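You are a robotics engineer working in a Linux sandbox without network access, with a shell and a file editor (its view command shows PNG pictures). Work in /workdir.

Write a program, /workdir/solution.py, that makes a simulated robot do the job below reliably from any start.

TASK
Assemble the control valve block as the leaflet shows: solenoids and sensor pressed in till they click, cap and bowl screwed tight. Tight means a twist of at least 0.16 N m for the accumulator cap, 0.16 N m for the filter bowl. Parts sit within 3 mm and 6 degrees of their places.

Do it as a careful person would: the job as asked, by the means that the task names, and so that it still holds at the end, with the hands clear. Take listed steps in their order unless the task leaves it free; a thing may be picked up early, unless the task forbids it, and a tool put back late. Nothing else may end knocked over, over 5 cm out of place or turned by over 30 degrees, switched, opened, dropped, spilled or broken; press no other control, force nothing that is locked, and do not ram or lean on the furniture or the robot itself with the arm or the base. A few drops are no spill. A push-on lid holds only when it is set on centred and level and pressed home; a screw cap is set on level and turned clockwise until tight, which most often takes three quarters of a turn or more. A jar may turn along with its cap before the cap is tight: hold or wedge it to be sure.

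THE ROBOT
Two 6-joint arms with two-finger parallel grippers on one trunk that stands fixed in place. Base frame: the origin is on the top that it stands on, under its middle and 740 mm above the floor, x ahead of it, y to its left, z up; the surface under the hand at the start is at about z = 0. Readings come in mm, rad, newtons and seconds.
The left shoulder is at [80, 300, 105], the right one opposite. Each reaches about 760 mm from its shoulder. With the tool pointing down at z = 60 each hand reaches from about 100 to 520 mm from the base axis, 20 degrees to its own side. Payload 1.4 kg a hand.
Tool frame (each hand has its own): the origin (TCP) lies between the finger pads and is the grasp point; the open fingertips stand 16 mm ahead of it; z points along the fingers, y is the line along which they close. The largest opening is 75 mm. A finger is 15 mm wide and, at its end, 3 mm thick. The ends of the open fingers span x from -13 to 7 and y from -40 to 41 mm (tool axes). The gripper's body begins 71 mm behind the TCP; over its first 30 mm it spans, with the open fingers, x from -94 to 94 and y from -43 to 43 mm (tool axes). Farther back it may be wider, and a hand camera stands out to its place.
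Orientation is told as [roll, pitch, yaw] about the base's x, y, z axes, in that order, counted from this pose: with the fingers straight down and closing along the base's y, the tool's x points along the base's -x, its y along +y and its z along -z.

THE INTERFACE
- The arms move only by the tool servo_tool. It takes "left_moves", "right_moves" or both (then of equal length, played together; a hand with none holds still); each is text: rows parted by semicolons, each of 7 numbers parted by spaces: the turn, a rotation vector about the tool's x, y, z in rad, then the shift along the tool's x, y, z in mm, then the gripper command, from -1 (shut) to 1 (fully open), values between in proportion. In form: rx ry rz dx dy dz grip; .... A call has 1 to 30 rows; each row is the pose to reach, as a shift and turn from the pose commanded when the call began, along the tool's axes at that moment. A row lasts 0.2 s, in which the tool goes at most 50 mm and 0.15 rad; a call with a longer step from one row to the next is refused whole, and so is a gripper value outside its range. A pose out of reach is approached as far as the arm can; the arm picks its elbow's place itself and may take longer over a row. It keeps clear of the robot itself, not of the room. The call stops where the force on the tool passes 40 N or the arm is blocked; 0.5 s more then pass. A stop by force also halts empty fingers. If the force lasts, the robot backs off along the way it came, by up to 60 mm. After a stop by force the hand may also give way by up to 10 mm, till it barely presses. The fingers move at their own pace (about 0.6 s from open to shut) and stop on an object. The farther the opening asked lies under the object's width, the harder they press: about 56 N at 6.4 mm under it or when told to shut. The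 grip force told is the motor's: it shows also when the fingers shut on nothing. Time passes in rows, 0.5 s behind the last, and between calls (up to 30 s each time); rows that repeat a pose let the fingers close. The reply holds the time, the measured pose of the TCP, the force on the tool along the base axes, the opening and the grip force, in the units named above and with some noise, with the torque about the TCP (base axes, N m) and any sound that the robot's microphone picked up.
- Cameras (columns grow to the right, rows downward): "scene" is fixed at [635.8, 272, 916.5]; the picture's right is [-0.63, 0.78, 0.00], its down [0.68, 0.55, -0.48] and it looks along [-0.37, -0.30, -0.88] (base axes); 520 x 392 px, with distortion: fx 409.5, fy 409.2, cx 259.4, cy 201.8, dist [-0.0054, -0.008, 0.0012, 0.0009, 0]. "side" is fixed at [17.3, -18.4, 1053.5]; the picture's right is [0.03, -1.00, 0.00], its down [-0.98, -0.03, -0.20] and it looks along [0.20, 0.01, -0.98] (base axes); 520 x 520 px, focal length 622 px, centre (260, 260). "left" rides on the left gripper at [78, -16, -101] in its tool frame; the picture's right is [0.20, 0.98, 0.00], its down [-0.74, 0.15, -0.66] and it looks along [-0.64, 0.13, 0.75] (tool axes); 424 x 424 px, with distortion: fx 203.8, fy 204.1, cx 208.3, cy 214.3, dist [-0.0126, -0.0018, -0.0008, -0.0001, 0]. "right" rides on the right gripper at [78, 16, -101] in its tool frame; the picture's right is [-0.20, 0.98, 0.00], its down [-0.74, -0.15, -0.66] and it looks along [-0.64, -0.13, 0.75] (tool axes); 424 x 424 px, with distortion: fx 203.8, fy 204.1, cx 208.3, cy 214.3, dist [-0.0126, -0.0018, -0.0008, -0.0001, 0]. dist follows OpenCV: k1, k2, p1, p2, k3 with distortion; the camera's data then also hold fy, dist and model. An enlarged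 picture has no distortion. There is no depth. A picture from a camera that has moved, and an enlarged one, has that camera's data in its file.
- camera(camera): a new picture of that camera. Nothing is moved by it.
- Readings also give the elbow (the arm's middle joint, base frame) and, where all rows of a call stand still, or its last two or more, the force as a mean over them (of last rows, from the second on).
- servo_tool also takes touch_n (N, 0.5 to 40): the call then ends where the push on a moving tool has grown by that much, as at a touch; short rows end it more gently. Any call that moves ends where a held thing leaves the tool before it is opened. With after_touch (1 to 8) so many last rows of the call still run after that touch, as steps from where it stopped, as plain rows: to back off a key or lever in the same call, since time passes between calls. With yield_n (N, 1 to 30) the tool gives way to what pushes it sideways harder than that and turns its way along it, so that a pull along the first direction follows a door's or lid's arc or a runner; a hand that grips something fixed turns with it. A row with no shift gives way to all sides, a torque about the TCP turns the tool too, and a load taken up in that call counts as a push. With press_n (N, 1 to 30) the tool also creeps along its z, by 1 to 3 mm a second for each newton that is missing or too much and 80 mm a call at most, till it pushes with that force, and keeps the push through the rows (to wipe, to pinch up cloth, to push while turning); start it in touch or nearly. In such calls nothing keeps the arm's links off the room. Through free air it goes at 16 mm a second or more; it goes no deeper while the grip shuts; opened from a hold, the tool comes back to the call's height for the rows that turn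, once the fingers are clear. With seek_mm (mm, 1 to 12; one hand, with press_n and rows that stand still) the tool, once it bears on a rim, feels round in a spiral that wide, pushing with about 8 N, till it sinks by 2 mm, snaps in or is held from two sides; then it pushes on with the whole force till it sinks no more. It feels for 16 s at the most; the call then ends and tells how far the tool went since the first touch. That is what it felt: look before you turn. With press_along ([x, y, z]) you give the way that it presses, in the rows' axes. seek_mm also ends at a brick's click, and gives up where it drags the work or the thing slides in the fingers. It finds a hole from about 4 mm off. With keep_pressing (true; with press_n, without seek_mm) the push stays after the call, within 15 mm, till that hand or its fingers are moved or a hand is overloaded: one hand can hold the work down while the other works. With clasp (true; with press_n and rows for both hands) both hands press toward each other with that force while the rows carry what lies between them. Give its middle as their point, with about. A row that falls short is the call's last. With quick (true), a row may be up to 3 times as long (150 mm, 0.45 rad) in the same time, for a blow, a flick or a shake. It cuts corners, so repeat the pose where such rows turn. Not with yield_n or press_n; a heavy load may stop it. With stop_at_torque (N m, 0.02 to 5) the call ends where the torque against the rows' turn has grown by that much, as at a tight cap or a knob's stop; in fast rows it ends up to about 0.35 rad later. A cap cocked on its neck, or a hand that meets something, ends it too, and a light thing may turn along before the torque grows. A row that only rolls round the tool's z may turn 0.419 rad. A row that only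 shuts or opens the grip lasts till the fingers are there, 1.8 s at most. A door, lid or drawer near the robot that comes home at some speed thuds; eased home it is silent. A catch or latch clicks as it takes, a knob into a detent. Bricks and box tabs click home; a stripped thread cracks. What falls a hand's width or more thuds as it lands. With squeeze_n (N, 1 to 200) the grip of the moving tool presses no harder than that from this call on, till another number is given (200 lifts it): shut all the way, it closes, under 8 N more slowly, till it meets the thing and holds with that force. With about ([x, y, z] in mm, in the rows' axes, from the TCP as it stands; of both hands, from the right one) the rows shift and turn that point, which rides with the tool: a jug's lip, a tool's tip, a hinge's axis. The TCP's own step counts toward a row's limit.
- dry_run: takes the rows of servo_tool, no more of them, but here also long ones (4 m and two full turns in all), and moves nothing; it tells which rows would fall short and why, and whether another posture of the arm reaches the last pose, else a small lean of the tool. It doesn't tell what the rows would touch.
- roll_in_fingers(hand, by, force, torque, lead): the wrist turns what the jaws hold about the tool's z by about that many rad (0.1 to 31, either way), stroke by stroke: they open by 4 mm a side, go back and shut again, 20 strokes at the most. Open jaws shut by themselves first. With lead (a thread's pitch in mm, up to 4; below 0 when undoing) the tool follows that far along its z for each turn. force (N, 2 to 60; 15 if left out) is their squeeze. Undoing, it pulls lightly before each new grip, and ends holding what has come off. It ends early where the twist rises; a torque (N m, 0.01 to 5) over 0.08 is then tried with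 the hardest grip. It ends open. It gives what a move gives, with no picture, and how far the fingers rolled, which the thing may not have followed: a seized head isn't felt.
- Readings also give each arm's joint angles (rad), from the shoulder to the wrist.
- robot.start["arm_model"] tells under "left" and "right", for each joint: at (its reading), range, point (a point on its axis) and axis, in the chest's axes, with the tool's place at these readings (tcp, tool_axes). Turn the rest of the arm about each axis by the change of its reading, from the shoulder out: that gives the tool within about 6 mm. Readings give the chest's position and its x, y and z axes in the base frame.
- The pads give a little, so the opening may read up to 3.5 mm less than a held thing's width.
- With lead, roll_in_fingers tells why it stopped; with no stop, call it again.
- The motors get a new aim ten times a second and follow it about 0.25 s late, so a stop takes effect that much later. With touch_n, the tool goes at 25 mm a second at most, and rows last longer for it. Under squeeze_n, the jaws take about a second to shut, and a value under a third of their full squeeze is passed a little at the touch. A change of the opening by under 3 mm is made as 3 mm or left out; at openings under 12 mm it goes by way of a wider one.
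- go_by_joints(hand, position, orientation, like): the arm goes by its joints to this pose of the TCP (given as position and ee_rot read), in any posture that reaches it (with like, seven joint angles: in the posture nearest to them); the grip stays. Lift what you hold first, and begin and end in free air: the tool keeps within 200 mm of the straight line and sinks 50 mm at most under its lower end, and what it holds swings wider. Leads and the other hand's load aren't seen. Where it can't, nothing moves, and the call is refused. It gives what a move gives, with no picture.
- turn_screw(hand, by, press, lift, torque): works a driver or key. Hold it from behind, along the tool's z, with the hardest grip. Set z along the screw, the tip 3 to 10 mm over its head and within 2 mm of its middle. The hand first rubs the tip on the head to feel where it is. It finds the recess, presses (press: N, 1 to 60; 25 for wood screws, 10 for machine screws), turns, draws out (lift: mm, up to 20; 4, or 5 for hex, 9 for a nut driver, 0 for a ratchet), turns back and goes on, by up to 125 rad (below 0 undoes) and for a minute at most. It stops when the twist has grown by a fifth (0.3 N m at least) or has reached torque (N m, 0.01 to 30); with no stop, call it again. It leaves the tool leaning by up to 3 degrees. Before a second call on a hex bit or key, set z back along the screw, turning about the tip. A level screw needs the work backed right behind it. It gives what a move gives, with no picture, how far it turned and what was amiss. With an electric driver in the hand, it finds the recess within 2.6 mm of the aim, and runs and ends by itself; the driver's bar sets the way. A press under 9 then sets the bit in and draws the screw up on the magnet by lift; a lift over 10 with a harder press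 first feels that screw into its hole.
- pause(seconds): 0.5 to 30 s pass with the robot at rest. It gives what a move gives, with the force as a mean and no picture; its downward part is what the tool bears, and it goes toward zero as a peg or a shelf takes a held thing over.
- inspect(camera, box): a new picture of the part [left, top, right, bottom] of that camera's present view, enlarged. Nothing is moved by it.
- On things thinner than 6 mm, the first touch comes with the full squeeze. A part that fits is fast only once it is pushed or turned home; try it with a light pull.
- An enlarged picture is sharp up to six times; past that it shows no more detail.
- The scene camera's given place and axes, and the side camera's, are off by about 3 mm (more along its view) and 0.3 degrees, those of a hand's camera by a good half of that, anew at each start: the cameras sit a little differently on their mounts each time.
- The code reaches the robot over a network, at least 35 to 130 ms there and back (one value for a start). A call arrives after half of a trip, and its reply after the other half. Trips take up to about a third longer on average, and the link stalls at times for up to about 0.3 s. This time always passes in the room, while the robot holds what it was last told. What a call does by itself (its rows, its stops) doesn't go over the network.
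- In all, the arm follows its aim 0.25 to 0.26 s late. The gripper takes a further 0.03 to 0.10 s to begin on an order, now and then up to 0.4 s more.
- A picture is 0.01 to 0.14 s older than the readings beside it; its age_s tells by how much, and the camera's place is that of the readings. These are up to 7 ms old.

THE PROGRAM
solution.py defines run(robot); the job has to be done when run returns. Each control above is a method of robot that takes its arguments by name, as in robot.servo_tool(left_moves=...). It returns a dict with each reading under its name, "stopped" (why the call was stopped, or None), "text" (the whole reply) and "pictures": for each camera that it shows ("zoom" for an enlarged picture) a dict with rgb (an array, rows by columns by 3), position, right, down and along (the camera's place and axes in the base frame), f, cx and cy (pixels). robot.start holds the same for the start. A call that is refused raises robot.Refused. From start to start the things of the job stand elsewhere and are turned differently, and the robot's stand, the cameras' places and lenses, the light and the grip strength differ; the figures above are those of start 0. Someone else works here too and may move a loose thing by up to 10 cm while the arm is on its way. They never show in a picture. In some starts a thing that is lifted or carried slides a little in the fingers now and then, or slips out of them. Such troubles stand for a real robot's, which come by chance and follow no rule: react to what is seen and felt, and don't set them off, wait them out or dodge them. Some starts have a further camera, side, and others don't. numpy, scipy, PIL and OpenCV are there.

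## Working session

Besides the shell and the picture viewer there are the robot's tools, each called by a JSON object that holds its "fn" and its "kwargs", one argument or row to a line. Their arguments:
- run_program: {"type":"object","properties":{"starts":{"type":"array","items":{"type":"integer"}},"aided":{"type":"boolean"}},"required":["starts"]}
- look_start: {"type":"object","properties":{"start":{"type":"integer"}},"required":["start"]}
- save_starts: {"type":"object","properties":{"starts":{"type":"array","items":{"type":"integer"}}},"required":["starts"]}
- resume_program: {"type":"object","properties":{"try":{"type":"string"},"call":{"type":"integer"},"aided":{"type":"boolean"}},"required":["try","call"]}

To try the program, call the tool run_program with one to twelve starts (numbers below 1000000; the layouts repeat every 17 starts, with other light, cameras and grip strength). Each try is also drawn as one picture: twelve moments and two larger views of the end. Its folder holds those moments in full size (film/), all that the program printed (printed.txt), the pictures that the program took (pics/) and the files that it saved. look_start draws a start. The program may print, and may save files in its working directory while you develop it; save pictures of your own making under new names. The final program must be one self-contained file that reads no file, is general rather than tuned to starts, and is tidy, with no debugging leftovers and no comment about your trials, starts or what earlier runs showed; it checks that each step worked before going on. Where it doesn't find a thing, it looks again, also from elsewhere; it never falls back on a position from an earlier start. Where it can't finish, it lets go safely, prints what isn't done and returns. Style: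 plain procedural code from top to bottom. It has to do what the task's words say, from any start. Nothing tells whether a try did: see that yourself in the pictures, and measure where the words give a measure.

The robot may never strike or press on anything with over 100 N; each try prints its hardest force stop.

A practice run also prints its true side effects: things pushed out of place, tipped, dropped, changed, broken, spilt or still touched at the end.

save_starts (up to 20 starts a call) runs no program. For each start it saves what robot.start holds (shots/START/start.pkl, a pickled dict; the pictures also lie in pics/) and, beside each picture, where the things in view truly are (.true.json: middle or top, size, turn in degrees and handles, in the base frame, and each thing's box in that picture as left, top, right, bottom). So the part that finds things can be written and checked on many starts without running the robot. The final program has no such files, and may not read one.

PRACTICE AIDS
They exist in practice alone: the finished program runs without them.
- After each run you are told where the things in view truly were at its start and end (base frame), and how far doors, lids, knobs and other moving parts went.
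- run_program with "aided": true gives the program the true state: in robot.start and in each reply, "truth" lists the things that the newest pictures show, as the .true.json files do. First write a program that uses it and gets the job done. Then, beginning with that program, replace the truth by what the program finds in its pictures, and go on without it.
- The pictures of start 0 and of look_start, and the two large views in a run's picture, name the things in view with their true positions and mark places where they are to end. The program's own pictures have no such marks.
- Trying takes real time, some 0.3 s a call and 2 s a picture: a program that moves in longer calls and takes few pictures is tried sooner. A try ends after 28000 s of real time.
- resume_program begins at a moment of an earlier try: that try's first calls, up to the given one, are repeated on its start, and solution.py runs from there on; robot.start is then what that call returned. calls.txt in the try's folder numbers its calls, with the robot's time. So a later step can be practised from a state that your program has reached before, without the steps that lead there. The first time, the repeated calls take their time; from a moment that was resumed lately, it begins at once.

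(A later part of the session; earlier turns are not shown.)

```bash
cd /workdir && cat src/a_base.py src/b_pics.py
```

```text
"""Assemble the control valve block as its leaflet shows.

Lengths are mm and angles rad. A pose is a 4 x 4 matrix in the base frame. The hand cameras
find everything; the block is also their target for calibrating the arms.
"""
import re
from functools import lru_cache
from itertools import chain, islice, product
from types import SimpleNamespace

import cv2
import numpy as np
from scipy.spatial.transform import Rotation

HANDS = ('left', 'right')
SIDE = {'left': 1.0, 'right': -1.0}
UP = np.array([0.0, 0.0, 1.0])


# ---------------------------------------------------------------- the things

def spool_profile(r, colour):
    outline = [(0, 0), (r - 1, 0), (r, 1), (r, 8), (3, 8), (3, 13), (r, 13), (r, 19), (3, 19), (3, 24), (r, 24),
               (r, 32), (4, 32), (4, 55), (3, 56), (0, 56)]
    return [(a, z, colour) for a, z in outline]


# Every part is a turned shape: (radius, height, colour of the face that starts there), from foot to top.
PROFILES = {
    'piston': [(0, 0, 'steel'), (11, 0, 'steel'), (12, 1, 'steel'), (12, 5, 'dark'), (12, 8, 'steel'),
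               (12, 26, 'dark'), (12, 29, 'steel'), (12, 33, 'steel'), (11, 34, 'steel'), (0, 34, 'steel')],
    'cap': [(0, 0, 'slate'), (19.5, 0, 'slate'), (19.5, 26, 'slate'), (17.5, 28, 'slate'), (0, 28, 'slate')],
    'cartridge': [(0, 0, 'dark'), (13, 0, 'dark'), (14, 1, 'dark'), (13.9, 3, 'orange'), (13.9, 42, 'dark'),
                  (14, 44, 'dark'), (13, 45, 'dark'), (0, 45, 'dark')],
    'bowl': [(0, 0, 'dark'), (22.5, 0, 'dark'), (22.5, 50, 'dark'), (20.5, 52, 'dark'), (0, 52, 'dark')],
    'sensor': [(0, 0, 'brass'), (3.3, 0, 'brass'), (4, 0.7, 'brass'), (4, 12, 'brass'), (10.5, 12, 'brass'),
               (10.5, 20, 'brass'), (9, 20, 'white'), (9, 35.3, 'white'), (6, 36, 'white'), (6, 44, 'white'), (0, 44, 'white')],
    'green': spool_profile(7, 'green'),
    'red': spool_profile(5, 'red'),
    'blue': spool_profile(8, 'blue'),
    'yellow': spool_profile(6, 'yellow'),
    'solenoid': [(0, 0, 'olive'), (9.5, 0, 'olive'), (10.5, 1, 'olive'), (10.5, 6, 'olive'), (14, 6, 'olive'),
                 (14, 36, 'dark'), (14.25, 36, 'dark'), (14.25, 43, 'dark'), (7, 44, 'dark'), (7, 53, 'dark'),
                 (5.5, 53, 'dark'), (0, 53, 'dark')],
}
RADIUS = {kind: max(v[0] for v in profile) for kind, profile in PROFILES.items()}
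HEIGHT = {kind: profile[-1][1] for kind, profile in PROFILES.items()}

# The block's own frame lies on its top face; x points from the row of bores to the row of necks.
BLOCK_TOP = 56.0
BLOCK_FACE = (-55.0, 60.7, -111.8, 111.8)
BLOCK_PLATE = (-72.0, 76.0, -136.0, 136.0)
PLATE_TOP, BOLT_TOP = 12.0, 18.0
BORES = {'green': (-31.0, 81.0), 'red': (-31.0, 27.0), 'blue': (-31.0, -27.0), 'yellow': (-31.0, -81.0)}
ACCUMULATOR, FILTER, SENSOR_PORT = (31.0, 75.0), (31.0, -8.0), (31.0, -82.0)
NECK_TOP = 10.0
RACK_DEPTH = 15.0                           # so much of a spool is hidden where it stands in the rack
LEAFLET = (420.0, 193.0, 265.0)             # its width, and the depth and height of its sloping face
RING_TINT = {'green': (-1.0, -0.4, -0.9), 'red': (0.0, -1.0, -1.0), 'blue': (-1.0, -0.7, 0.0),
             'yellow': (0.1, -0.1, -1.0)}

S = SimpleNamespace()       # all that is known about this start; filled by run()


class Trouble(Exception):
    """A step did not work."""


# ---------------------------------------------------------------- geometry

def unit(v):
    return v / (np.linalg.norm(v, axis=-1, keepdims=True) + 1e-12)


def turn(vector):
    return cv2.Rodrigues(np.asarray(vector, float))[0]


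def turn_vector(R):
    return Rotation.from_matrix(R).as_rotvec()


def about_x(a):
    return np.array([[1, 0, 0], [0, np.cos(a), -np.sin(a)], [0, np.sin(a), np.cos(a)]])


def about_y(a):
    return np.array([[np.cos(a), 0, np.sin(a)], [0, 1, 0], [-np.sin(a), 0, np.cos(a)]])


def about_z(a):
    return np.array([[np.cos(a), -np.sin(a), 0], [np.sin(a), np.cos(a), 0], [0, 0, 1]])


def pose(position=(0, 0, 0), R=np.eye(3)):
    T = np.eye(4)
    T[:3, :3], T[:3, 3] = R, position
    return T


def inverse(T):
    return pose(-T[:3, :3].T @ T[:3, 3], T[:3, :3].T)


def carry(T, points):
    return np.asarray(points, float) @ T[:3, :3].T + T[:3, 3]


def nudged(T, step):
    """T shifted by step[:3] and turned by step[3:] about its own origin, both in base axes."""
    return pose(T[:3, 3] + step[:3], turn(step[3:]) @ T[:3, :3])


def difference(T, origin):
    """The step that nudges origin to T."""
    return np.r_[T[:3, 3] - origin[:3, 3], turn_vector(T[:3, :3] @ origin[:3, :3].T)]


def shifted(T, step):
    return pose(T[:3, 3] + step, T[:3, :3])


def raised(T, height):
    return shifted(T, height * UP)


def turned_about(T, point, vector):
    R = turn(vector)
    return pose(point + R @ (T[:3, 3] - point), R @ T[:3, :3])


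def swing(a, b):
    """The shortest turn from direction a to direction b, as a vector."""
    axis = np.cross(a, b)
    if np.linalg.norm(axis) < 1e-9:
        axis = np.cross(a, [0.6, 0.8, 0.0])
    return unit(axis) * np.arccos(np.clip(a @ b, -1, 1))


def tilt_of(T):
    return np.arccos(np.clip(T[2, 2], -1, 1))


def middle_of(kind, T):
    return carry(T, HEIGHT[kind] / 2 * UP)


def circle(centre, radius, count):
    """Points on a level circle and its anticlockwise tangents."""
    a = np.arange(count) * 2 * np.pi / count
    out = np.c_[np.cos(a), np.sin(a), 0 * a]
    return np.asarray(centre, float) + radius * out, np.cross(UP, out)


def segment(start, end, count):
    start, end = np.array(start, float), np.array(end, float)
    return start + np.outer((np.arange(count) + 0.5) / count, end - start), np.tile(unit(end - start), (count, 1))


# ---------------------------------------------------------------- the arms

DOWN = np.diag([-1.0, 1.0, -1.0])
MIRROR = np.diag([1.0, -1.0, 1.0, 1.0])
ARM_BASE = np.array([60.0, 300.0, 105.0])       # of the left arm; the right one is its mirror image
UPPER_ARM, FOREARM, WRIST, HAND = 264.0, np.array([-60.0, 0.0, 245.0]), 74.0, np.array([44.0, 0.0, 166.3])
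JOINT_LOW = np.array([-2.5, -1.45, 0.55, -1.47, 0.3, -1.97])
JOINT_HIGH = np.array([2.5, 1.95, 2.95, 1.47, 2.85, 1.97])
TIP = np.array([1.0, 0.0, 15.0])                # between the fingertips, in the tool frame


def arm_base(hand):
    return ARM_BASE * [1, SIDE[hand], 1]


def tool_pose(hand, q):
    R = about_z(-q[0])
    p = ARM_BASE + R @ [20.0, 0, 0]
    for angle, link in zip(q[1:4], (UPPER_ARM * UP, FOREARM, WRIST * UP)):
        R = R @ about_y(angle)
        p = p + R @ link
    R = R @ about_x(-q[4]) @ about_y(q[5]) @ about_x(np.pi / 2)
    T = pose(p + R @ HAND, R)
    return T if hand == 'left' else MIRROR @ T @ MIRROR


def joint_angles(hand, T):
    """The six joint angles for a tool pose; out of reach, the elbow comes out straight."""
    T = T if hand == 'left' else MIRROR @ T @ MIRROR
    wrist = T[:3, 3] - T[:3, :3] @ HAND - ARM_BASE
    q1 = -np.arctan2(wrist[1], wrist[0])
    R = about_z(q1) @ T[:3, :3]
    q5 = np.arccos(np.clip(-R[1, 2], -1, 1))
    pitch = np.arctan2(R[0, 2], R[2, 2]) % (2 * np.pi)
    out, up = np.hypot(*wrist[:2]) - 20 - WRIST * np.sin(pitch), wrist[2] - WRIST * np.cos(pitch)
    fore = np.linalg.norm(FOREARM)
    bend = np.arccos(np.clip((out ** 2 + up ** 2 - UPPER_ARM ** 2 - fore ** 2) / (2 * UPPER_ARM * fore), -1, 1))
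    q2 = np.arctan2(out, up) - np.arctan2(fore * np.sin(bend), UPPER_ARM + fore * np.cos(bend))
    q3 = bend + np.arctan2(-FOREARM[0], FOREARM[2])
    roll = about_x(q5) @ about_y(-pitch) @ R @ about_x(-np.pi / 2)
    return np.array([q1, q2, q3, pitch - q2 - q3, q5, np.arctan2(roll[0, 2], roll[0, 0])])


# The estimate holds the block's x, y and yaw, then for each arm: six joint offsets, the shift and
# turn of its foot, and the shift and turn of its camera's mount.
ARM_TERMS = {'left': slice(3, 21), 'right': slice(21, 39)}
ARM_GUESS = np.r_[0, 0, -0.01, 0.013, 0.003, 0.002, 1.5, 0, -4, 0, -0.015, 0, np.zeros(6)]
ARM_SPREAD = np.r_[0.007, 0.004, 0.007, 0.045, 0.025, 0.04, 10, 3, 3, 0.004, 0.004, 0.004,
                   np.full(3, 1.5), np.full(3, 0.003)]
JOINT_SCATTER = np.array([0.0016, 0.0008, 0.0007, 0.001, 0.0008, 0.0008])


def joint_errors(hand, q, estimate):
    """How far the joints stand from their readings: their offsets, and their sag under the arm's weight."""
    wrist = 1.66 * np.sin(q[1] + q[2] + q[3]) - 0.14 * np.cos(q[5])
    elbow = wrist + 5.1 * np.sin(q[1] + q[2] - 0.24)
    shoulder = elbow + 8.2 * np.sin(q[1])
    sag = np.array([0, 0.85 * shoulder, 1.5 * elbow, 2.8 * wrist + 1.4 * np.tanh(10 * wrist), 0, 0]) / 1000
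    return estimate[ARM_TERMS[hand]][:6] + sag


def foot_error(hand, estimate):
    foot = pose(arm_base(hand))
    return nudged(foot, estimate[ARM_TERMS[hand]][6:12]) @ inverse(foot)


def true_pose(hand, read, estimate):
    q = joint_angles(hand, read)
    return foot_error(hand, estimate) @ tool_pose(hand, q + joint_errors(hand, q, estimate))


def motor_angles(hand, T):
    """What the joints must read for the tool to be truly at T."""
    q = joint_angles(hand, inverse(foot_error(hand, S.estimate)) @ T)
    return q - joint_errors(hand, q - joint_errors(hand, q, S.estimate), S.estimate)


def reach_margin(hand, T):
    q = motor_angles(hand, T)
    return min((q - JOINT_LOW).min(), (JOINT_HIGH - q).min())


def block_pose(estimate=None):
    x, y, yaw = (S.estimate if estimate is None else estimate)[:3]
    return pose((x, y, BLOCK_TOP), about_z(yaw))


def hand_pose(hand):
    return true_pose(hand, S.arms[hand].read, S.estimate)


def take_readings(reply):
    for hand, arm in S.arms.items():
        turned = Rotation.from_euler('xyz', reply[hand + '_ee_rot']).as_matrix()
        arm.read = pose(reply[hand + '_position'], turned @ DOWN)
        arm.width = reply[hand + '_grip_width']
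        arm.force = np.array(reply[hand + '_contact_force'])
        arm.torque = np.array(reply[hand + '_wrist_torque'])
    return reply


def stance(hand, tip, yaw, lean):
    """The tool pose with the fingertips at a point, yawed from the arm's own direction and leaning outward."""
    out = np.asarray(tip, float) - arm_base(hand)
    R = about_z(np.arctan2(out[1], out[0]) + yaw) @ about_y(-lean) @ DOWN
    return pose(tip - R @ TIP, R)


def within_reach(hand, T):
    """T, leant outward about the fingertips and drawn away from the arm's base no more than the joints need."""
    tip = carry(T, TIP)
    out = (tip - arm_base(hand)) * [1, 1, 0]
    away = 2 * max(0.0, 170 - np.linalg.norm(out)) * unit(out)
    for lean in np.arange(0, 1.0, 0.02):
        leant = shifted(turned_about(T, tip, lean * np.cross(unit(out), UP)), lean * away)
        if reach_margin(hand, leant) >= 0:
            return leant
    return None


# ---------------------------------------------------------------- pictures

# A finger's corners in the tool frame; y counts outward from its pad.
FINGER = np.array([(7, 0, 17), (7, 3.5, 17), (-5, 0, 17), (-5, 3.5, 17), (7, 7.5, -6), (-25, 7.5, -6), (-25, 0, -6),
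                   (8, 27, -52), (8, 2, -52), (-66, 2, -52), (-66, 27, -52), (8, 27, -68), (8, 2, -68)], float)
PALM = np.array([(x, y, z) for x in (-94, 8) for y in (-44, 44) for z in (-60, -140)], float)


def project(view, points):
    """Pixel positions of points in the base frame."""
    local = (points - view.pose[:3, 3]) @ view.pose[:3, :3]
    depth = np.maximum(local[..., 2], 1.0)
    x, y = local[..., 0] / depth, local[..., 1] / depth
    k1, k2, p1, p2 = view.dist[:4]
    r2 = np.minimum(x * x + y * y, 4.0)
    scale = 1 + k1 * r2 + k2 * r2 * r2
    return np.stack([(x * scale + 2 * p1 * x * y + p2 * (r2 + 2 * x * x)) * view.focal[0] + view.centre[0],
                     (y * scale + 2 * p2 * x * y + p1 * (r2 + 2 * y * y)) * view.focal[1] + view.centre[1]], -1)


def pixels_at(image, uv):
    """The nearest pixels; beyond the picture, its border."""
    column = np.clip(np.rint(uv[..., 0]), 0, image.shape[1] - 1).astype(np.intp)
    row = np.clip(np.rint(uv[..., 1]), 0, image.shape[0] - 1).astype(np.intp)
    return image[row, column]


def cover(mask, view, points, margin):
    """Clear the mask where the hull of these points shows."""
    hull = cv2.convexHull(np.clip(np.rint(project(view, points)), -9000, 9000).astype(np.int32))
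    cv2.fillConvexPoly(mask, hull, 0)
    cv2.polylines(mask, [hull], True, 0, max(1, int(2 * margin)))


def camera_pose(view, estimate):
    mount = estimate[ARM_TERMS[view.hand]][12:]
    return true_pose(view.hand, view.read, estimate) @ nudged(view.mount, mount)


def make_view(hand, picture):
    """A hand camera's picture with its calibrated pose and the mask of what the gripper leaves free."""
    arm = S.arms[hand]
    axes = Rotation.from_matrix(np.c_[picture['right'], picture['down'], picture['along']]).as_matrix()
    view = SimpleNamespace(
        hand=hand, read=arm.read, mount=inverse(arm.read) @ pose(picture['position'], axes),
        focal=np.array([picture['f'], picture.get('fy', picture['f'])]),
        centre=np.array([picture['cx'], picture['cy']]) - 0.5, dist=picture.get('dist', np.zeros(5)),
        rgb=picture['rgb'].astype(np.float32), maps=None)
    view.free = np.zeros(view.rgb.shape[:2], np.uint8)
    view.free[3:-3, 3:-3] = 1
    view.pose = nudged(view.mount, S.estimate[ARM_TERMS[hand]][12:])
    margin = view.focal[0] / 100
    for side in (1, -1):
        finger = (FINGER + [0, arm.width / 2, 0]) * [1, side, 1]
        cover(view.free, view, finger[:7], margin)
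        cover(view.free, view, finger[4:], margin)
    cover(view.free, view, np.r_[PALM, PALM * [1, 1.6, 1] - [0, 0, 8]], margin)
    view.pose = camera_pose(view, S.estimate)
    return view


def snap(hand, point=None, span=None):
    """A picture from a hand's camera: the whole one, or one enlarged to span so many mm about a point."""
    arm = S.arms[hand]
    if point is None:
        arm.view = make_view(hand, S.robot.camera(camera=hand)['pictures'][hand])
        return arm.view
    whole = SimpleNamespace(**vars(arm.view))
    whole.read = arm.read
    whole.pose = camera_pose(whole, S.estimate)
    size = whole.free.shape[0]
    half = np.clip(span / 2 * whole.focal[0] / ((point - whole.pose[:3, 3]) @ whole.pose[:3, 2]), 36, size / 2 - 1)
    middle = np.clip(project(whole, point), half, size - half)
    box = [int(v) for v in (*(middle - half), *(middle + half))]
    return make_view(hand, S.robot.inspect(camera=hand, box=box)['pictures']['zoom'])


def find_edges(view, points, tangents, tints, reach):
    """For each outline point: its pixel, its normal, how far along that the picture's edge lies, and if it has one."""
    uv = project(view, points)
    along = unit(project(view, points + 0.1 * tangents) - uv)
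    normal = np.c_[along[:, 1], -along[:, 0]]
    steps = np.arange(-np.ceil(reach) - 1.5, np.ceil(reach) + 1.6, 0.5)
    line = uv[:, None] + steps[:, None] * normal[:, None]
    colours = sum(cv2.remap(view.rgb, (line + k * along[:, None]).astype(np.float32), None, cv2.INTER_CUBIC)
                  for k in (-1, 0, 1)) / 3
    rise = (colours[:, 3:] - colours[:, :-3]) / (colours.mean((1, 2))[:, None, None] + 40)
    steps = (steps[3:] + steps[:-3]) / 2
    strength = np.where(tints.any(1)[:, None], np.einsum('nsc,nc->ns', rise, unit(tints)), np.linalg.norm(rise, axis=2))
    peak = (strength[:, 1:-1] >= strength[:, :-2]) & (strength[:, 1:-1] > strength[:, 2:]) & (strength[:, 1:-1] > 0.06)
    merit = peak * np.sqrt(np.abs(strength[:, 1:-1])) * np.exp(-(steps[1:-1] / reach) ** 2)
    rows, best = np.arange(len(uv)), merit.argmax(1) + 1
    before, top, after = strength[rows, best - 1], strength[rows, best], strength[rows, best + 1]
    found = merit.max(1) > 0
    offset = steps[best] + 0.25 * (before - after) / np.minimum(before - 2 * top + after, -1e-6)
    return uv, normal, np.where(found, offset, 0.0), found


def fit_outline(views, outline, start, spread, reaches, prior=None):
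    """Move a thing's pose until its outline lies on the pictures' edges.

    outline(T, eye) gives points, tangents and tints in the thing's own frame for a camera at eye. spread is the
    covariance of the pose about prior. Gives the pose, its information and the share of the outline that matched.
    """
    T, prior, stiffness = start, start if prior is None else prior, np.linalg.inv(spread)
    result = SimpleNamespace(pose=T, information=np.zeros((6, 6)), share=0.0, matched=0)
    for reach in reaches:
        slopes, offsets, shown = [], [], 0
        for view, mask in views:
            points, tangents, tints = outline(T, view.pose[:3, 3])
            points, tangents = carry(T, points), tangents @ T[:3, :3].T
            seen = pixels_at(mask, project(view, points)) > 0
            if seen.any():
                points = points[seen]
                zoom = (view.focal[0] / 204) ** (1 if reach > 1.5 else 0.5)
                uv, normal, offset, found = find_edges(view, points, tangents[seen], tints[seen], reach * zoom)
                slope = np.stack([((project(view, points + 0.01 * e) - uv) * normal).sum(1) for e in np.eye(3)], 1)
                slopes.append(np.c_[slope, np.cross(points - T[:3, 3], slope)][found] * 100 / zoom)
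                offsets.append(offset[found] / zoom)
                shown += seen.sum()
        if shown < 8:
            return result
        slope, offset = np.vstack(slopes), np.concatenate(offsets)
        step, miss, pull = np.zeros(6), offset, stiffness @ difference(prior, T)
        for scale in (0.6 * reach, 0.35 * reach, 0.2 * reach, 0.2 * reach):
            weight = 1 / (1 + (miss / scale) ** 2) ** 2 / (0.5 * reach) ** 2
            information = slope.T @ (slope * weight[:, None])
            step = np.linalg.solve(information + stiffness, slope.T @ (weight * offset) + pull)
            miss = offset - slope @ step
        T = nudged(T, step)
        matched = int((np.abs(miss) < 0.45 * reach).sum())
        result = SimpleNamespace(pose=T, information=information, share=matched / shown, matched=matched)
    return result


def spread_of(shift, angle):
    return np.diag(np.r_[np.broadcast_to(shift, 3), np.broadcast_to(angle, 3)] ** 2)


@lru_cache(None)
def rims(kind):
    return np.vstack([circle((0, 0, z), r, 12)[0] for r, z, _ in PROFILES[kind] if r])


def part_hull(kind, T):
    return carry(T, rims(kind))


def clear_mask(view, skip=None, others=()):
    """What the gripper and the known parts leave free to be seen."""
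    mask = view.free.copy()
    for part in [p for p in S.parts if p is not skip and p.pose is not None] + list(others):
        if (part.pose[:3, 3] - view.pose[:3, 3]) @ view.pose[:3, 2] > 40:
            cover(mask, view, part_hull(part.kind, part.pose), view.focal[0] / 100)
    return mask


# ---------------------------------------------------------------- the block

@lru_cache(None)
def block_edges():
    dark, plain = np.full(3, -1.0), np.zeros(3)
    x0, x1, y0, y1 = BLOCK_FACE
    edges = []
    for colour, (x, y) in BORES.items():
        tint = np.array(RING_TINT[colour])
        edges += [(*circle((x, y, 0), 17.4, 48), tint), (*circle((x, y, 0), 14.5, 48), -tint)]
    edges += [(*circle((*SENSOR_PORT, 0), 5.1, 16), plain),
              (*circle((*ACCUMULATOR, NECK_TOP), 13.0, 24), plain), (*circle((*FILTER, NECK_TOP), 15.1, 24), plain)]
    edges += [(*segment((x, y0 + 8, 0), (x, y1 - 8, 0), 70), plain) for x in (x0, x1)]
    edges += [(*segment((x0 + 8, y, 0), (x1 - 8, y, 0), 36), plain) for y in (y0, y1)]
    return (np.vstack([e[0] for e in edges]), np.vstack([e[1] for e in edges]),
            np.vstack([np.tile(e[2], (len(e[0]), 1)) for e in edges]))


def search_rings(view, xs, ys, yaws):
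    """The block pose among those given that best lays the four coloured rings on the picture, and its merit."""
    r, g, b = np.moveaxis(np.log(view.rgb + 25), 2, 0)
    hues = {'green': g - (r + b) / 2, 'red': r - (g + b) / 2, 'blue': b - (r + g) / 2, 'yellow': (r + g) / 2 - b}
    grid = np.stack(np.meshgrid(xs, ys, [BLOCK_TOP], indexing='ij'), -1).reshape(-1, 1, 3)
    merits = np.zeros((len(yaws), len(grid)))
    for colour, centre in BORES.items():
        hue = cv2.GaussianBlur(hues[colour], (0, 0), 0.7)
        ridge = np.minimum(cv2.morphologyEx(hue, cv2.MORPH_TOPHAT, np.ones((11, 11))), 0.35) / 0.35 * view.free
        ridge = cv2.GaussianBlur(cv2.dilate(ridge, np.ones((3, 3))), (0, 0), 1.0) * view.free
        ring = circle((*centre, 0), 16, 14)[0]
        for merit, yaw in zip(merits, yaws):
            merit += pixels_at(ridge, project(view, grid + ring @ about_z(yaw).T)).mean(1) ** 2 / 4
    k, i = np.unravel_index(merits.argmax(), merits.shape)
    return pose(grid[i, 0], about_z(yaws[k])), merits[k, i]


def seen_block(view, estimate):
    """Where the block would show in a view, by another estimate than the one that the view's pose rests on."""
    return view.pose @ inverse(camera_pose(view, estimate)) @ block_pose(estimate)


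def block_slopes(view, estimate):
    """How the seen block pose changes with each term of the estimate."""
    here, slopes = seen_block(view, estimate), np.zeros((6, len(estimate)))
    for i in [0, 1, 2, *range(len(estimate))[ARM_TERMS[view.hand]]]:
        slopes[:, i] = difference(seen_block(view, estimate + 1e-5 * np.eye(len(estimate))[i]), here) / 1e-5
    return slopes


def sight_block(view, closer=(), others=()):
    """Fit the block in a view and its enlargements and learn from it. Gives its pose as that view has it, or None."""
    views = [view, *closer]
    for each in views:
        each.pose = camera_pose(view, S.estimate)
    expected, slopes = block_pose(), block_slopes(view, S.estimate)
    joints = slopes[:, ARM_TERMS[view.hand]][:, :6] * JOINT_SCATTER
    scatter = joints @ joints.T + spread_of(0.1, 0.0007)
    spread = slopes @ S.covariance @ slopes.T + scatter
    doubt, start = np.sqrt(np.trace(spread[:2, :2])), expected
    reaches = [3, 2, 1.5, 1.2, 1]
    if doubt > 3:
        near = np.arange(-1, 1.01, 1 / 14) * min(3.5 * doubt, 42)
        start, merit = search_rings(view, S.estimate[0] + near, S.estimate[1] + near,
                                    S.estimate[2] + np.arange(-0.18, 0.19, 0.03))
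        if merit < 0.25:
            return None
        reaches = [6, 6, 4] + reaches
    fit = fit_outline([(each, clear_mask(each, others=others)) for each in views], lambda T, eye: block_edges(),
                      start, 2 * spread, reaches, expected)
    if fit.matched < (200 if doubt > 3 else 60) or fit.share < 0.5:
        return None
    noise = np.linalg.inv(fit.information + 1e-3 * np.linalg.inv(spread)) + scatter
    estimate = S.estimate
    for _ in range(3 if doubt > 3 else 1):
        slopes = block_slopes(view, estimate)
        gain = S.covariance @ slopes.T @ np.linalg.inv(slopes @ S.covariance @ slopes.T + noise)
        surprise = difference(fit.pose, seen_block(view, estimate)) + slopes @ (estimate - S.estimate)
        estimate = S.estimate + gain @ surprise
    S.estimate, S.covariance = estimate, S.covariance - gain @ slopes @ S.covariance
    seen = inverse(view.pose) @ fit.pose
    for each in views:
        each.pose = camera_pose(view, S.estimate)
    return view.pose @ seen
```

```bash
cd /workdir && cat src/b_pics2.py src/c_move.py
```

```text
# ---------------------------------------------------------------- the parts' looks

@lru_cache(None)
def part_shape(kind):
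    """The radius at every quarter mm of height, and points and tangents on all the part's circular edges."""
    profile = PROFILES[kind]
    radii = np.zeros(int(4 * HEIGHT[kind]) + 2)
    for (r0, z0, _), (r1, z1, _) in zip(profile, profile[1:]):
        radii[int(4 * z0) + 1:int(4 * z1) + 1] = np.linspace(r0, r1, int(4 * z1) - int(4 * z0))
    circles = [circle((0, 0, z), r, int(12 + 3 * r)) for r, z, _ in profile if r]
    return radii, np.vstack([c[0] for c in circles]), np.vstack([c[1] for c in circles])


def in_sight(kind, points, eye):
    """Which of these points, in the part's own frame, the part itself does not hide from the eye."""
    radii = part_shape(kind)[0]
    way = points[:, None] + np.r_[0.6, 1.2, np.arange(2, 46, 1.5)][:, None] * unit(eye - points)[:, None]
    level = np.clip(np.ceil(4 * way[..., 2]), 0, len(radii) - 1).astype(np.intp)
    return (np.hypot(way[..., 0], way[..., 1]) >= radii[level] - 0.05).all(1)


def part_edges(kind, eye):
    """Points and tangents on the edges that a part shows to an eye, all in its own frame."""
    pieces = [part_shape(kind)[1:]]
    away, heading = np.hypot(*eye[:2]), np.arctan2(eye[1], eye[0])
    for (r, z0, _), (r1, z1, _) in zip(PROFILES[kind], PROFILES[kind][1:]):
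        if r == r1 and 0 < r < away:
            for a in heading + np.arccos(r / away) * np.array([1, -1]):
                x, y = r * np.cos(a), r * np.sin(a)
                pieces.append(segment((x, y, z0), (x, y, z1), int((z1 - z0) / 1.2) + 1))
    points, tangents = (np.vstack(v) for v in zip(*pieces))
    seen = in_sight(kind, points, eye)
    return points[seen], tangents[seen]


def part_outline(kind, lowest=0.0):
    """A part's outline from some height up, without what the block hides."""
    def outline(T, eye):
        points, tangents = part_edges(kind, carry(inverse(T), eye))
        seen = (points[:, 2] >= lowest) & ~behind_block(carry(T, points) + UP, eye)
        return points[seen], tangents[seen], np.zeros((seen.sum(), 3))
    return outline


@lru_cache(None)
def template(kind, elevation, upright):
    """Edge points with tangents, and face points with colours, of a part seen from +x, so many degrees up."""
    sight = about_y(-np.radians(elevation))[:, 0]
    middle = HEIGHT[kind] / 2 * UP
    points, tangents = part_edges(kind, middle + 250 * sight)
    seams = [z for (_, _, below), (_, z, above) in zip(PROFILES[kind], PROFILES[kind][1:]) if below != above]
    clear = in_sight(kind, points, middle - 900 * sight) | np.isin(points[:, 2], seams + [0, HEIGHT[kind]])
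    lowest = RACK_DEPTH if kind in BORES and upright else 0
    clear &= points[:, 2] >= lowest
    edges = np.flatnonzero(clear)[np.linspace(0, clear.sum() - 1, 60).astype(int)]
    spots, colours, areas = [], [], []
    for (r0, z0, colour), (r1, z1, _) in zip(PROFILES[kind], PROFILES[kind][1:]):
        for share in (0.25, 0.5, 0.75):
            r, z = r0 + share * (r1 - r0), z0 + share * (z1 - z0)
            ring = circle((0, 0, z), r, 19)[0]
            facing = (unit(ring * [1, 1, 0]) * (z1 - z0) + UP * (r0 - r1)) @ sight
            steep = facing > 0.3 * np.hypot(r1 - r0, z1 - z0)
            spots.append(ring)
            areas.append(r * facing * steep * (z >= lowest) * in_sight(kind, ring, middle + 250 * sight))
            colours += [colour + (' tipped' if not upright else '' if r0 == r1 else ' end')] * len(ring)
    total = np.cumsum(np.concatenate(areas))
    faces = np.searchsorted(total, (np.arange(36) + 0.5) / 36 * total[-1])
    return points[edges], tangents[edges], np.vstack(spots)[faces], np.array(colours)[faces]


def feature_maps(view):
    """Lightness and two hues against the table's colour, and the direction of edges as doubled angles."""
    if view.maps is None:
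        table = np.median(pixels_at(view.rgb, table_pixels(view)), 0)
        r, g, b = np.moveaxis(np.log((cv2.GaussianBlur(view.rgb, (0, 0), 0.7) + 12) / (table + 12)), 2, 0)
        tones = np.dstack([(r + g + b) / 3, r - g, b - (r + g) / 2])
        slopes = [cv2.Sobel(tones, -1, 1 - k, k) / 8 for k in (0, 1)]
        field = ((slopes[0] + 1j * slopes[1]) ** 2).sum(2)
        field /= np.abs(field) + 0.04 ** 2
        busy = cv2.dilate(cv2.blur(np.abs(field), (2, 2)) * view.free, np.ones((35, 35)))
        field = cv2.GaussianBlur(np.dstack([field.real, field.imag]), (0, 0), 0.8)
        bright = np.clip(0.6 * np.log(267 / (table + 12)).mean(), 0.05, 0.2)
        white = np.clip(tones[..., 0] / bright, 0, 1) * np.clip(4 * tones[..., 1] / bright, 0, 1) * (tones[..., 2] > -0.35)
        view.maps = SimpleNamespace(tones=tones, busy=busy, white=white, edges=field[..., 0] + 1j * field[..., 1])
    return view.maps


def table_pixels(view):
    spots = np.mgrid[60:540:8, -700:700:8, 0:1].reshape(3, -1).T.astype(float)
    uv = project(view, spots)
    good = (pixels_at(view.free, uv) > 0) & ~behind_block(spots, view.pose[:3, 3])
    good &= np.linalg.norm(spots - view.pose[:3, 3], axis=1) < 450
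    return uv[good]


def behind_block(points, eye):
    """Which points the block or its plate hides from the eye."""
    back = inverse(block_pose())
    start, way = carry(back, eye), carry(back, points) - carry(back, eye) + 1e-9
    hidden = False
    for (x0, x1, y0, y1), top in ((BLOCK_FACE, 0), (BLOCK_PLATE, PLATE_TOP - BLOCK_TOP)):
        a, b = (np.array([x0, y0, -99]) - start) / way, (np.array([x1, y1, top]) - start) / way
        enter, leave = np.minimum(a, b).max(-1), np.maximum(a, b).min(-1)
        hidden = hidden | (enter < leave) & (enter < 1) & (leave > 0)
    return hidden


def behind_parts(points, eye, skip):
    """Which points the known parts hide from the eye."""
    hidden, way = np.zeros(len(points), bool), eye - points
    run = np.hypot(way[:, 0], way[:, 1]) + 1e-6
    for x, y, radius, top in part_posts(skip):
        to = [x, y] - points[:, :2]
        along = (to * way[:, :2]).sum(1) / run
        half = np.sqrt(np.maximum(radius ** 2 + along ** 2 - (to ** 2).sum(1), 0))
        hidden |= (half > 0) & (along > 0) & (points[:, 2] + way[:, 2] * (along - half) / run < top)
    return hidden


def part_posts(skip):
    """Upright cylinders, as x, y, radius and top, round the known parts."""
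    found = []
    for part in S.parts:
        if part is not skip and part.pose is not None:
            radius, height, slope = RADIUS[part.kind], HEIGHT[part.kind], np.hypot(*part.pose[:2, 2])
            for z in (np.linspace(0, height, 5) if slope > 0.1 else [height]):
                x, y, top = carry(part.pose, z * UP)
                found.append((x, y, radius, top + slope * radius))
    return found


def uncovered(view, mask, points):
    """Which points of these laid templates show in a view."""
    eye, shown = view.pose[:3, 3], pixels_at(mask, project(view, points))
    near = behind_block(points[:, ::9] + UP, eye).any(1)
    shown[near] *= ~behind_block(points[near] + UP, eye)
    return shown


def lay_template(view, kind, middles, axis):
    """Groups of these guessed places, with the template's points and tangents laid there."""
    sight, feet = unit(view.pose[:3, 3] - middles), middles - axis * HEIGHT[kind] / 2
    rise = sight @ axis
    out = unit(sight - rise[:, None] * axis)
    frames = np.stack([out, np.cross(axis, out), 0 * out + axis], 1).astype(np.float32)
    levels = np.clip(np.rint(np.degrees(np.arcsin(np.clip(rise, -1, 1))) / 6), -14, 14).astype(int) * 6
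    for level in np.unique(levels):
        group = np.flatnonzero(levels == level)
        points, tangents, spots, colours = template(kind, level, bool(axis[2] > 0.7))
        at, frame = feet[group, None], frames[group]
        yield group, at + points @ frame, tangents @ frame, at + spots @ frame, colours


# Lightness, red against green and blue against yellow, as logarithms of the ratio to the table: means and spreads.
TONES = {
    'green': ((-1.1, -0.9, -0.1), (0.6, 0.35, 0.15)), 'red': ((-0.6, 1.15, -0.7), (0.6, 0.4, 0.3)),
    'blue': ((-0.9, -0.5, 0.95), (0.6, 0.25, 0.35)), 'yellow': ((-0.3, 0.3, -1.7), (0.5, 0.15, 0.55)),
    'dark': ((-1.35, 0.04, 0.0), (0.4, 0.08, 0.12)), 'dark end': ((-0.85, 0.07, 0.02), (0.5, 0.06, 0.08)),
    'slate': ((-1.05, -0.03, 0.09), (0.25, 0.05, 0.05)), 'slate end': ((-0.25, 0.04, 0.08), (0.45, 0.05, 0.05)),
    'steel': ((-0.55, -0.01, 0.01), (0.25, 0.05, 0.05)), 'steel end': ((0.15, 0.07, -0.02), (0.35, 0.06, 0.06)),
    'white': ((0.05, 0.08, -0.07), (0.3, 0.05, 0.08)), 'white end': ((0.43, 0.08, -0.03), (0.25, 0.06, 0.07)),
    'brass': ((-0.6, 0.2, -0.55), (0.45, 0.08, 0.25)), 'orange': ((-1.0, 0.5, -1.05), (0.3, 0.1, 0.25)),
    'olive': ((-0.7, 0.16, -0.7), (0.25, 0.07, 0.18)),
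}


def worth(view, points):
    """How much a view counts at these points: most from near by, and nothing where they are hidden."""
    eye = view.pose[:3, 3]
    shown = (pixels_at(view.free, project(view, points)) > 0) & ((points - eye) @ view.pose[:3, 2] > 50)
    return (shown & ~behind_block(points, eye)) * (200 / np.maximum(np.linalg.norm(points - eye, axis=-1), 200)) ** 3


def likeness(view, mask, kind, middles, axis):
    """How much each guessed place looks like the part in this view, and how much the view counts there."""
    maps, weight, score = feature_maps(view), worth(view, middles), np.zeros(len(middles))
    weight[weight < 0.06] = 0
    busy = np.flatnonzero((weight > 0) & (pixels_at(maps.busy, project(view, middles)) > 0.5))
    for group, points, tangents, spots, colours in lay_template(view, kind, middles[busy], axis):
        uv = project(view, points)
        along = unit(project(view, points + 0.2 * tangents) - uv) @ np.array([1, -1j])
        free = uncovered(view, mask, points)
        edges = -((pixels_at(maps.edges, uv) * along ** 2).real * free).sum(1) / (free.sum(1) + 3)
        weight[busy[group]] *= free.mean(1) ** 3
        uv = project(view, spots)
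        means, spreads = np.array([TONES.get(c, TONES[c.split()[0]]) for c in colours]).transpose(1, 0, 2)
        alike = np.exp(-(((pixels_at(maps.tones, uv) - means) / spreads) ** 2).sum(2) / 8)
        faces = (colours[:, None] == np.unique(colours)).astype(float)
        free = uncovered(view, mask, spots)
        counts = free @ faces
        shares = np.log(((alike * free) @ faces + 0.3) / (counts + 0.6))
        score[busy[group]] = np.maximum(edges, 0) * np.exp((shares * counts).sum(1) / (counts.sum(1) + 1e-9))
    return score, weight


def likeness_map(views, kind, middles, axis, skip=None):
    """The likeness over a grid of places, as a mean over the views, each allowed to be a cell off."""
    total, weights = np.zeros((2, *middles.shape[:2]))
    for view in views:
        found = likeness(view, clear_mask(view, skip), kind, middles.reshape(-1, 3), axis)
        score, weight = (v.reshape(total.shape) for v in found)
        total += weight * (score + cv2.dilate(score, np.ones((3, 3)))) / 2
        weights += weight
    return total / (weights + 0.1)


def grid_of(xs, ys, z=0.0):
    return np.stack(np.meshgrid(xs, ys, [z], indexing='ij'), -1)[:, :, 0]


def spot_parts(views, wanted, xs, ys):
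    """The best upright places on the table for the wanted kinds, as (kind, pose, likeness); each place serves once."""
    grid = grid_of(xs, ys)
    maps = {kind: likeness_map(views, kind, grid + HEIGHT[kind] / 2 * UP, UP) for kind in set(wanted)}
    wanted, found = list(wanted), []
    while wanted:
        kind = max(wanted, key=lambda k: maps[k].max())
        best = np.unravel_index(maps[kind].argmax(), grid.shape[:2])
        found.append((kind, pose(grid[best]), maps[kind][best]))
        wanted.remove(kind)
        for other, merit in maps.items():
            merit[np.linalg.norm(grid - grid[best], axis=2) < RADIUS[kind] + RADIUS[other] + 3] = 0
    return found


def surface_grid(xs, ys):
    """A grid laid over the table, the block's plate and its face."""
    grid = grid_of(xs, ys)
    x, y, _ = np.moveaxis(carry(inverse(block_pose()), grid), 2, 0)
    for (x0, x1, y0, y1), top in ((BLOCK_PLATE, PLATE_TOP), (BLOCK_FACE, BLOCK_TOP)):
        grid[(x0 < x) & (x < x1) & (y0 < y) & (y < y1), 2] = top
    return grid


def likely_poses(views, kind, xs, ys, tried):
    """Poses that look like a part, standing, lying or upside down, the best first; none like those already tried."""
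    grid = surface_grid(xs, ys)
    odds = np.where(grid[..., 2] < BLOCK_TOP, 1.0, 0.6)
    for x, y, radius, _ in part_posts(None):
        odds[np.linalg.norm(grid[..., :2] - [x, y], axis=2) < radius + 0.6 * RADIUS[kind]] = 0
    ways = [(UP, HEIGHT[kind] / 2, 1.0), (-UP, HEIGHT[kind] / 2, 0.8)]
    ways += [(axis, RADIUS[kind], 0.9) for axis in circle((0, 0, 0), 1, 32)[0]]
    merits = np.array([share * odds * likeness_map(views, kind, grid + height * UP, axis)
                       for axis, height, share in ways])
    while True:
        for T in tried:
            apart = np.linalg.norm(grid[..., :2] - middle_of(kind, T)[:2], axis=2)
            merits[[abs(T[:3, 2] @ axis) > 0.8 for axis, _, _ in ways]] *= apart > 15
        if merits.max() < 0.06:
            return
        way, row, column = np.unravel_index(merits.argmax(), merits.shape)
        axis, height, _ = ways[way]
        tried.append(pose(grid[row, column] + height * UP - axis * HEIGHT[kind] / 2, turn(swing(UP, axis))))
        note('   candidate', kind, 'merit %.2f' % merits.max(), middle_of(kind, tried[-1]), axis)
        yield tried[-1]


def whiteness(views, points):
    """How white the views agree that these points are."""
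    total, weights = np.zeros((2, *points.shape[:-1]))
    for view in views:
        weight = worth(view, points)
        total += weight * pixels_at(feature_maps(view).white, project(view, points))
        weights += weight
    return total / (weights + 0.02)


def find_leaflet(views):
    """The pose of the middle of the leaflet's lower edge; x points away from the robot."""
    width, depth, height = LEAFLET
    across, up = np.linspace(-0.45, 0.45, 9) * width, np.linspace(0.05, 0.6, 6)
    inside = [(6 * depth / height, y, 6) for y in across]
    inside += [(t * depth, side * (width / 2 - 6), t * height) for t in up for side in (1, -1)]
    outside = [(-8, y, 0) for y in across]
    outside += [(t * depth, side * (width / 2 + 8), t * height) for t in up for side in (1, -1)]
    signs = np.r_[np.ones(len(inside)), -np.ones(len(outside))]
    centre = np.array([S.estimate[0] + 200, S.estimate[1], 0.0])
    for steps, counts in (((10, 20, 0.07), (10, 14, 6)), ((3, 5, 0.02), (4, 5, 4))):
        x, y, yaw = np.meshgrid(*[c + s * np.arange(-n, n + 1) for c, s, n in zip(centre, steps, counts)])
        places = np.c_[x.ravel(), y.ravel(), yaw.ravel()]
        points = np.array(inside + outside) @ Rotation.from_euler('z', -places[:, 2]).as_matrix()
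        white = whiteness(views, (points + places[:, None] * [1, 1, 0]).astype(np.float32))
        centre = places[(white @ signs).argmax()]
    return pose((*centre[:2], 0), about_z(centre[2]))


def find_holders(views):
    """Points on the low white holders that are bolted to the table."""
    grid = np.mgrid[40:600:6, -480:480:6, 14:15].transpose(1, 2, 3, 0)[:, :, 0] + [0, S.estimate[1], 0]
    white = (whiteness(views, grid) > 0.7).astype(np.uint8)
    points = grid[cv2.morphologyEx(white, cv2.MORPH_OPEN, np.ones((2, 2))) > 0]
    apart = [np.linalg.norm(points[:, :2] - part.pose[:2, 3], axis=1) > RADIUS[part.kind] + 6
             for part in S.parts if part.kind not in BORES and part.pose is not None]
    return points[np.all([carry(inverse(S.leaflet), points)[:, 0] < -15] + apart, 0)]


# ---------------------------------------------------------------- moving

TREMOR = 0.008 * np.array([0.5, 0.5, -1, 1, 1, 1])


def grip_value(width):
    return float(np.clip(width / 37.5 - 1, -1, 1))


def rows_for(hand, aims):
    """The rows for tool poses as the motors read them."""
    arm = S.arms[hand]
    steps = [inverse(arm.aim) @ aim for aim in aims]
    rows = [(*turn_vector(step[:3, :3]), *step[:3, 3], grip_value(arm.grip)) for step in steps]
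    return {hand + '_moves': '; '.join(' '.join('%.5f' % v for v in row) for row in rows)}


def aims_for(hand, poses):
    return [tool_pose(hand, motor_angles(hand, T)) for T in poses]


def robot_allows(hand, way, goals):
    """Whether the robot, which keeps clear of itself, would go on from this way to each of these poses."""
    way = way[::len(way) // 20 + 1]
    text = S.robot.dry_run(**rows_for(hand, aims_for(hand, way + goals)))['text']
    short = re.search(r'fall short: row ([\d, ]*\d)', text)
    if short: note('   dry', len(way), len(goals), text[:200])
    return short is None or int(short[1].split(',')[-1]) <= len(way)


def send(hand, aims, pushing=False):
    """Command tool poses, as the motors read them, one row each."""
    arm = S.arms[hand]
    reply = take_readings(S.robot.servo_tool(**rows_for(hand, aims)))
    fell_short = not pushing and np.linalg.norm(arm.read[:3, 3] - aims[-1][:3, 3]) > 12
    arm.aim = arm.read if reply['stopped'] or fell_short else aims[-1]
    if reply['stopped'] or fell_short or 'heard' in reply['text']: note('   !!', reply['stopped'], fell_short, heard(reply), arm.width, arm.force)
    if arm.held is not None and arm.width < 3:
        part, arm.held = arm.held, None
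        part.last = carry(hand_pose(hand), TIP)
        raise Trouble('the %s slipped out of the fingers' % part.kind)
    return reply


def heard(reply):
    return ' '.join(line for line in reply['text'].splitlines() if line.startswith('heard'))


def paced(start, poses, speed):
    """Rows through these poses at so many mm a row, starting and ending gently."""
    poses = [start] + list(poses)
    steps = [difference(b, a) for a, b in zip(poses, poses[1:])]
    lengths = [max(np.linalg.norm(s[:3]) / speed, np.linalg.norm(s[3:]) / min(0.14, speed / 100), 1e-6) for s in steps]
    ends = np.cumsum(lengths)
    count = int(np.ceil(ends[-1])) + (ends[-1] > 1.5)
    pace = np.ones(count)
    pace[[0, -1]] = 0.5
    rows = []
    for place in np.cumsum(pace) / pace.sum() * ends[-1]:
        i = min(np.searchsorted(ends, place), len(steps) - 1)
        rows.append(nudged(poses[i], steps[i] * (1 - (ends[i] - place) / lengths[i])))
    return rows


def follow(hand, poses, speed=40.0):
    """Take the tool through these true poses."""
    rows = paced(S.arms[hand].aim, aims_for(hand, poses), speed)
    for first in range(0, len(rows), 30):
        reply = send(hand, rows[first:first + 30])
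        if reply['stopped']:
            break
    return reply


def arc(hand, start, end):
    """Poses from start to end, swinging about the arm's base and leaning as the joints need."""
    base = arm_base(hand)
    ends = []
    for T in (start, end):
        out = carry(T, TIP) - base
        heading = np.arctan2(out[1], out[0])
        ends.append((np.array([np.hypot(*out[:2]), heading, out[2]]), about_z(-heading) @ T[:3, :3]))
    (a, Ra), (b, Rb) = ends
    yaws = [np.arctan2(-R[0, 1], R[1, 1]) for R in (Ra, Rb)]
    rest = turn_vector(about_z(-yaws[1]) @ Rb @ (about_z(-yaws[0]) @ Ra).T)
    count = int(max(np.linalg.norm(difference(end, start)[:3]) / 12, abs(yaws[1] - yaws[0]) / 0.1,
                    np.linalg.norm(rest) / 0.1)) + 1
    poses = []
    for share in np.arange(1, count) / count:
        radius, heading, height = a + share * (b - a)
        R = about_z(heading + yaws[0] + share * (yaws[1] - yaws[0])) @ turn(share * rest) @ about_z(-yaws[0]) @ Ra
        tip = base + [radius * np.cos(heading), radius * np.sin(heading), height]
        poses.append(within_reach(hand, pose(tip - R @ TIP, R)))
    return poses + [end]


def move(hand, goal, speed=10.0):
    """Go straight to a pose near by."""
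    if follow(hand, [goal], speed)['stopped']:
        raise Trouble('the %s hand was stopped' % hand)


def rise(hand, height, speed=15.0):
    """Go straight up, leaning only where the joints need it."""
    here = hand_pose(hand)
    poses = [within_reach(hand, raised(here, h)) for h in np.linspace(0, height, int(height / 10) + 2)[1:]]
    follow(hand, [T for T in poses if T is not None] or [here], speed)


def settle(hand, goal, within=0.5):
    """Stand exactly at a pose. A dying tremor frees the joints from their friction; what is left over is corrected."""
    arm, q = S.arms[hand], motor_angles(hand, goal)
    tremor = [tool_pose(hand, q + size * TREMOR) for size in (1, 1, -0.8, -0.8, 0.6, 0.6, -0.4, -0.4, 0.2, 0.2, 0, 0)]
    for gain in (0.9, 0.6, 0.5, 0.5):
        if send(hand, paced(arm.aim, tremor[-1:], 10)[-18:] + tremor)['stopped']:
            raise Trouble('the %s hand was stopped' % hand)
        miss = difference(goal, hand_pose(hand))
        if gain < 0.9 and np.linalg.norm(miss[:3]) > 4.5:
            raise Trouble('the %s hand is held up' % hand)
        arm.aim = nudged(arm.aim, -gain * miss)
        note('   settle', miss * [1, 1, 1, 57, 57, 57])
        if np.hypot(*miss[:2]) < within and abs(miss[2]) < 3 * within:
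            break


def push_down(hand, force):
    """Push straight down till something clicks or the push has grown to this force; ease off. Gives if it clicked."""
    arm, start = S.arms[hand], S.arms[hand].aim
    for depth in range(4, 81, 4):
        reply = send(hand, [raised(start, 2 - depth), raised(start, -depth)], pushing=True)
        clicked = 'snap' in heard(reply) or 'click' in heard(reply)
        note('   push', depth, arm.read[:3, 3] - start[:3, 3], arm.force, arm.width)
        if clicked or reply['stopped'] or arm.force[2] > force:
            break
    send(hand, paced(arm.aim, [arm.read], 8))
    return clicked


def set_grip(hand, width):
    S.arms[hand].grip = width
    return send(hand, [S.arms[hand].aim] * 2)


def begin(robot):
    vars(S).clear()
    S.robot, S.parts, S.holders, S.leaflet, S.working = robot, [], np.zeros((0, 3)), None, 'right'
    S.shunned = []
    S.arms = {hand: SimpleNamespace(grip=75.0, held=None, hold=None) for hand in HANDS}
    S.estimate = np.r_[300.0, 0.0, 0.0, ARM_GUESS, ARM_GUESS]
    S.covariance = np.diag(np.r_[15.0, 15.0, 0.06, ARM_SPREAD, ARM_SPREAD] ** 2)
    take_readings(robot.start)
    for hand, arm in S.arms.items():
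        arm.aim = arm.read
        arm.view = make_view(hand, robot.start['pictures'][hand])
```

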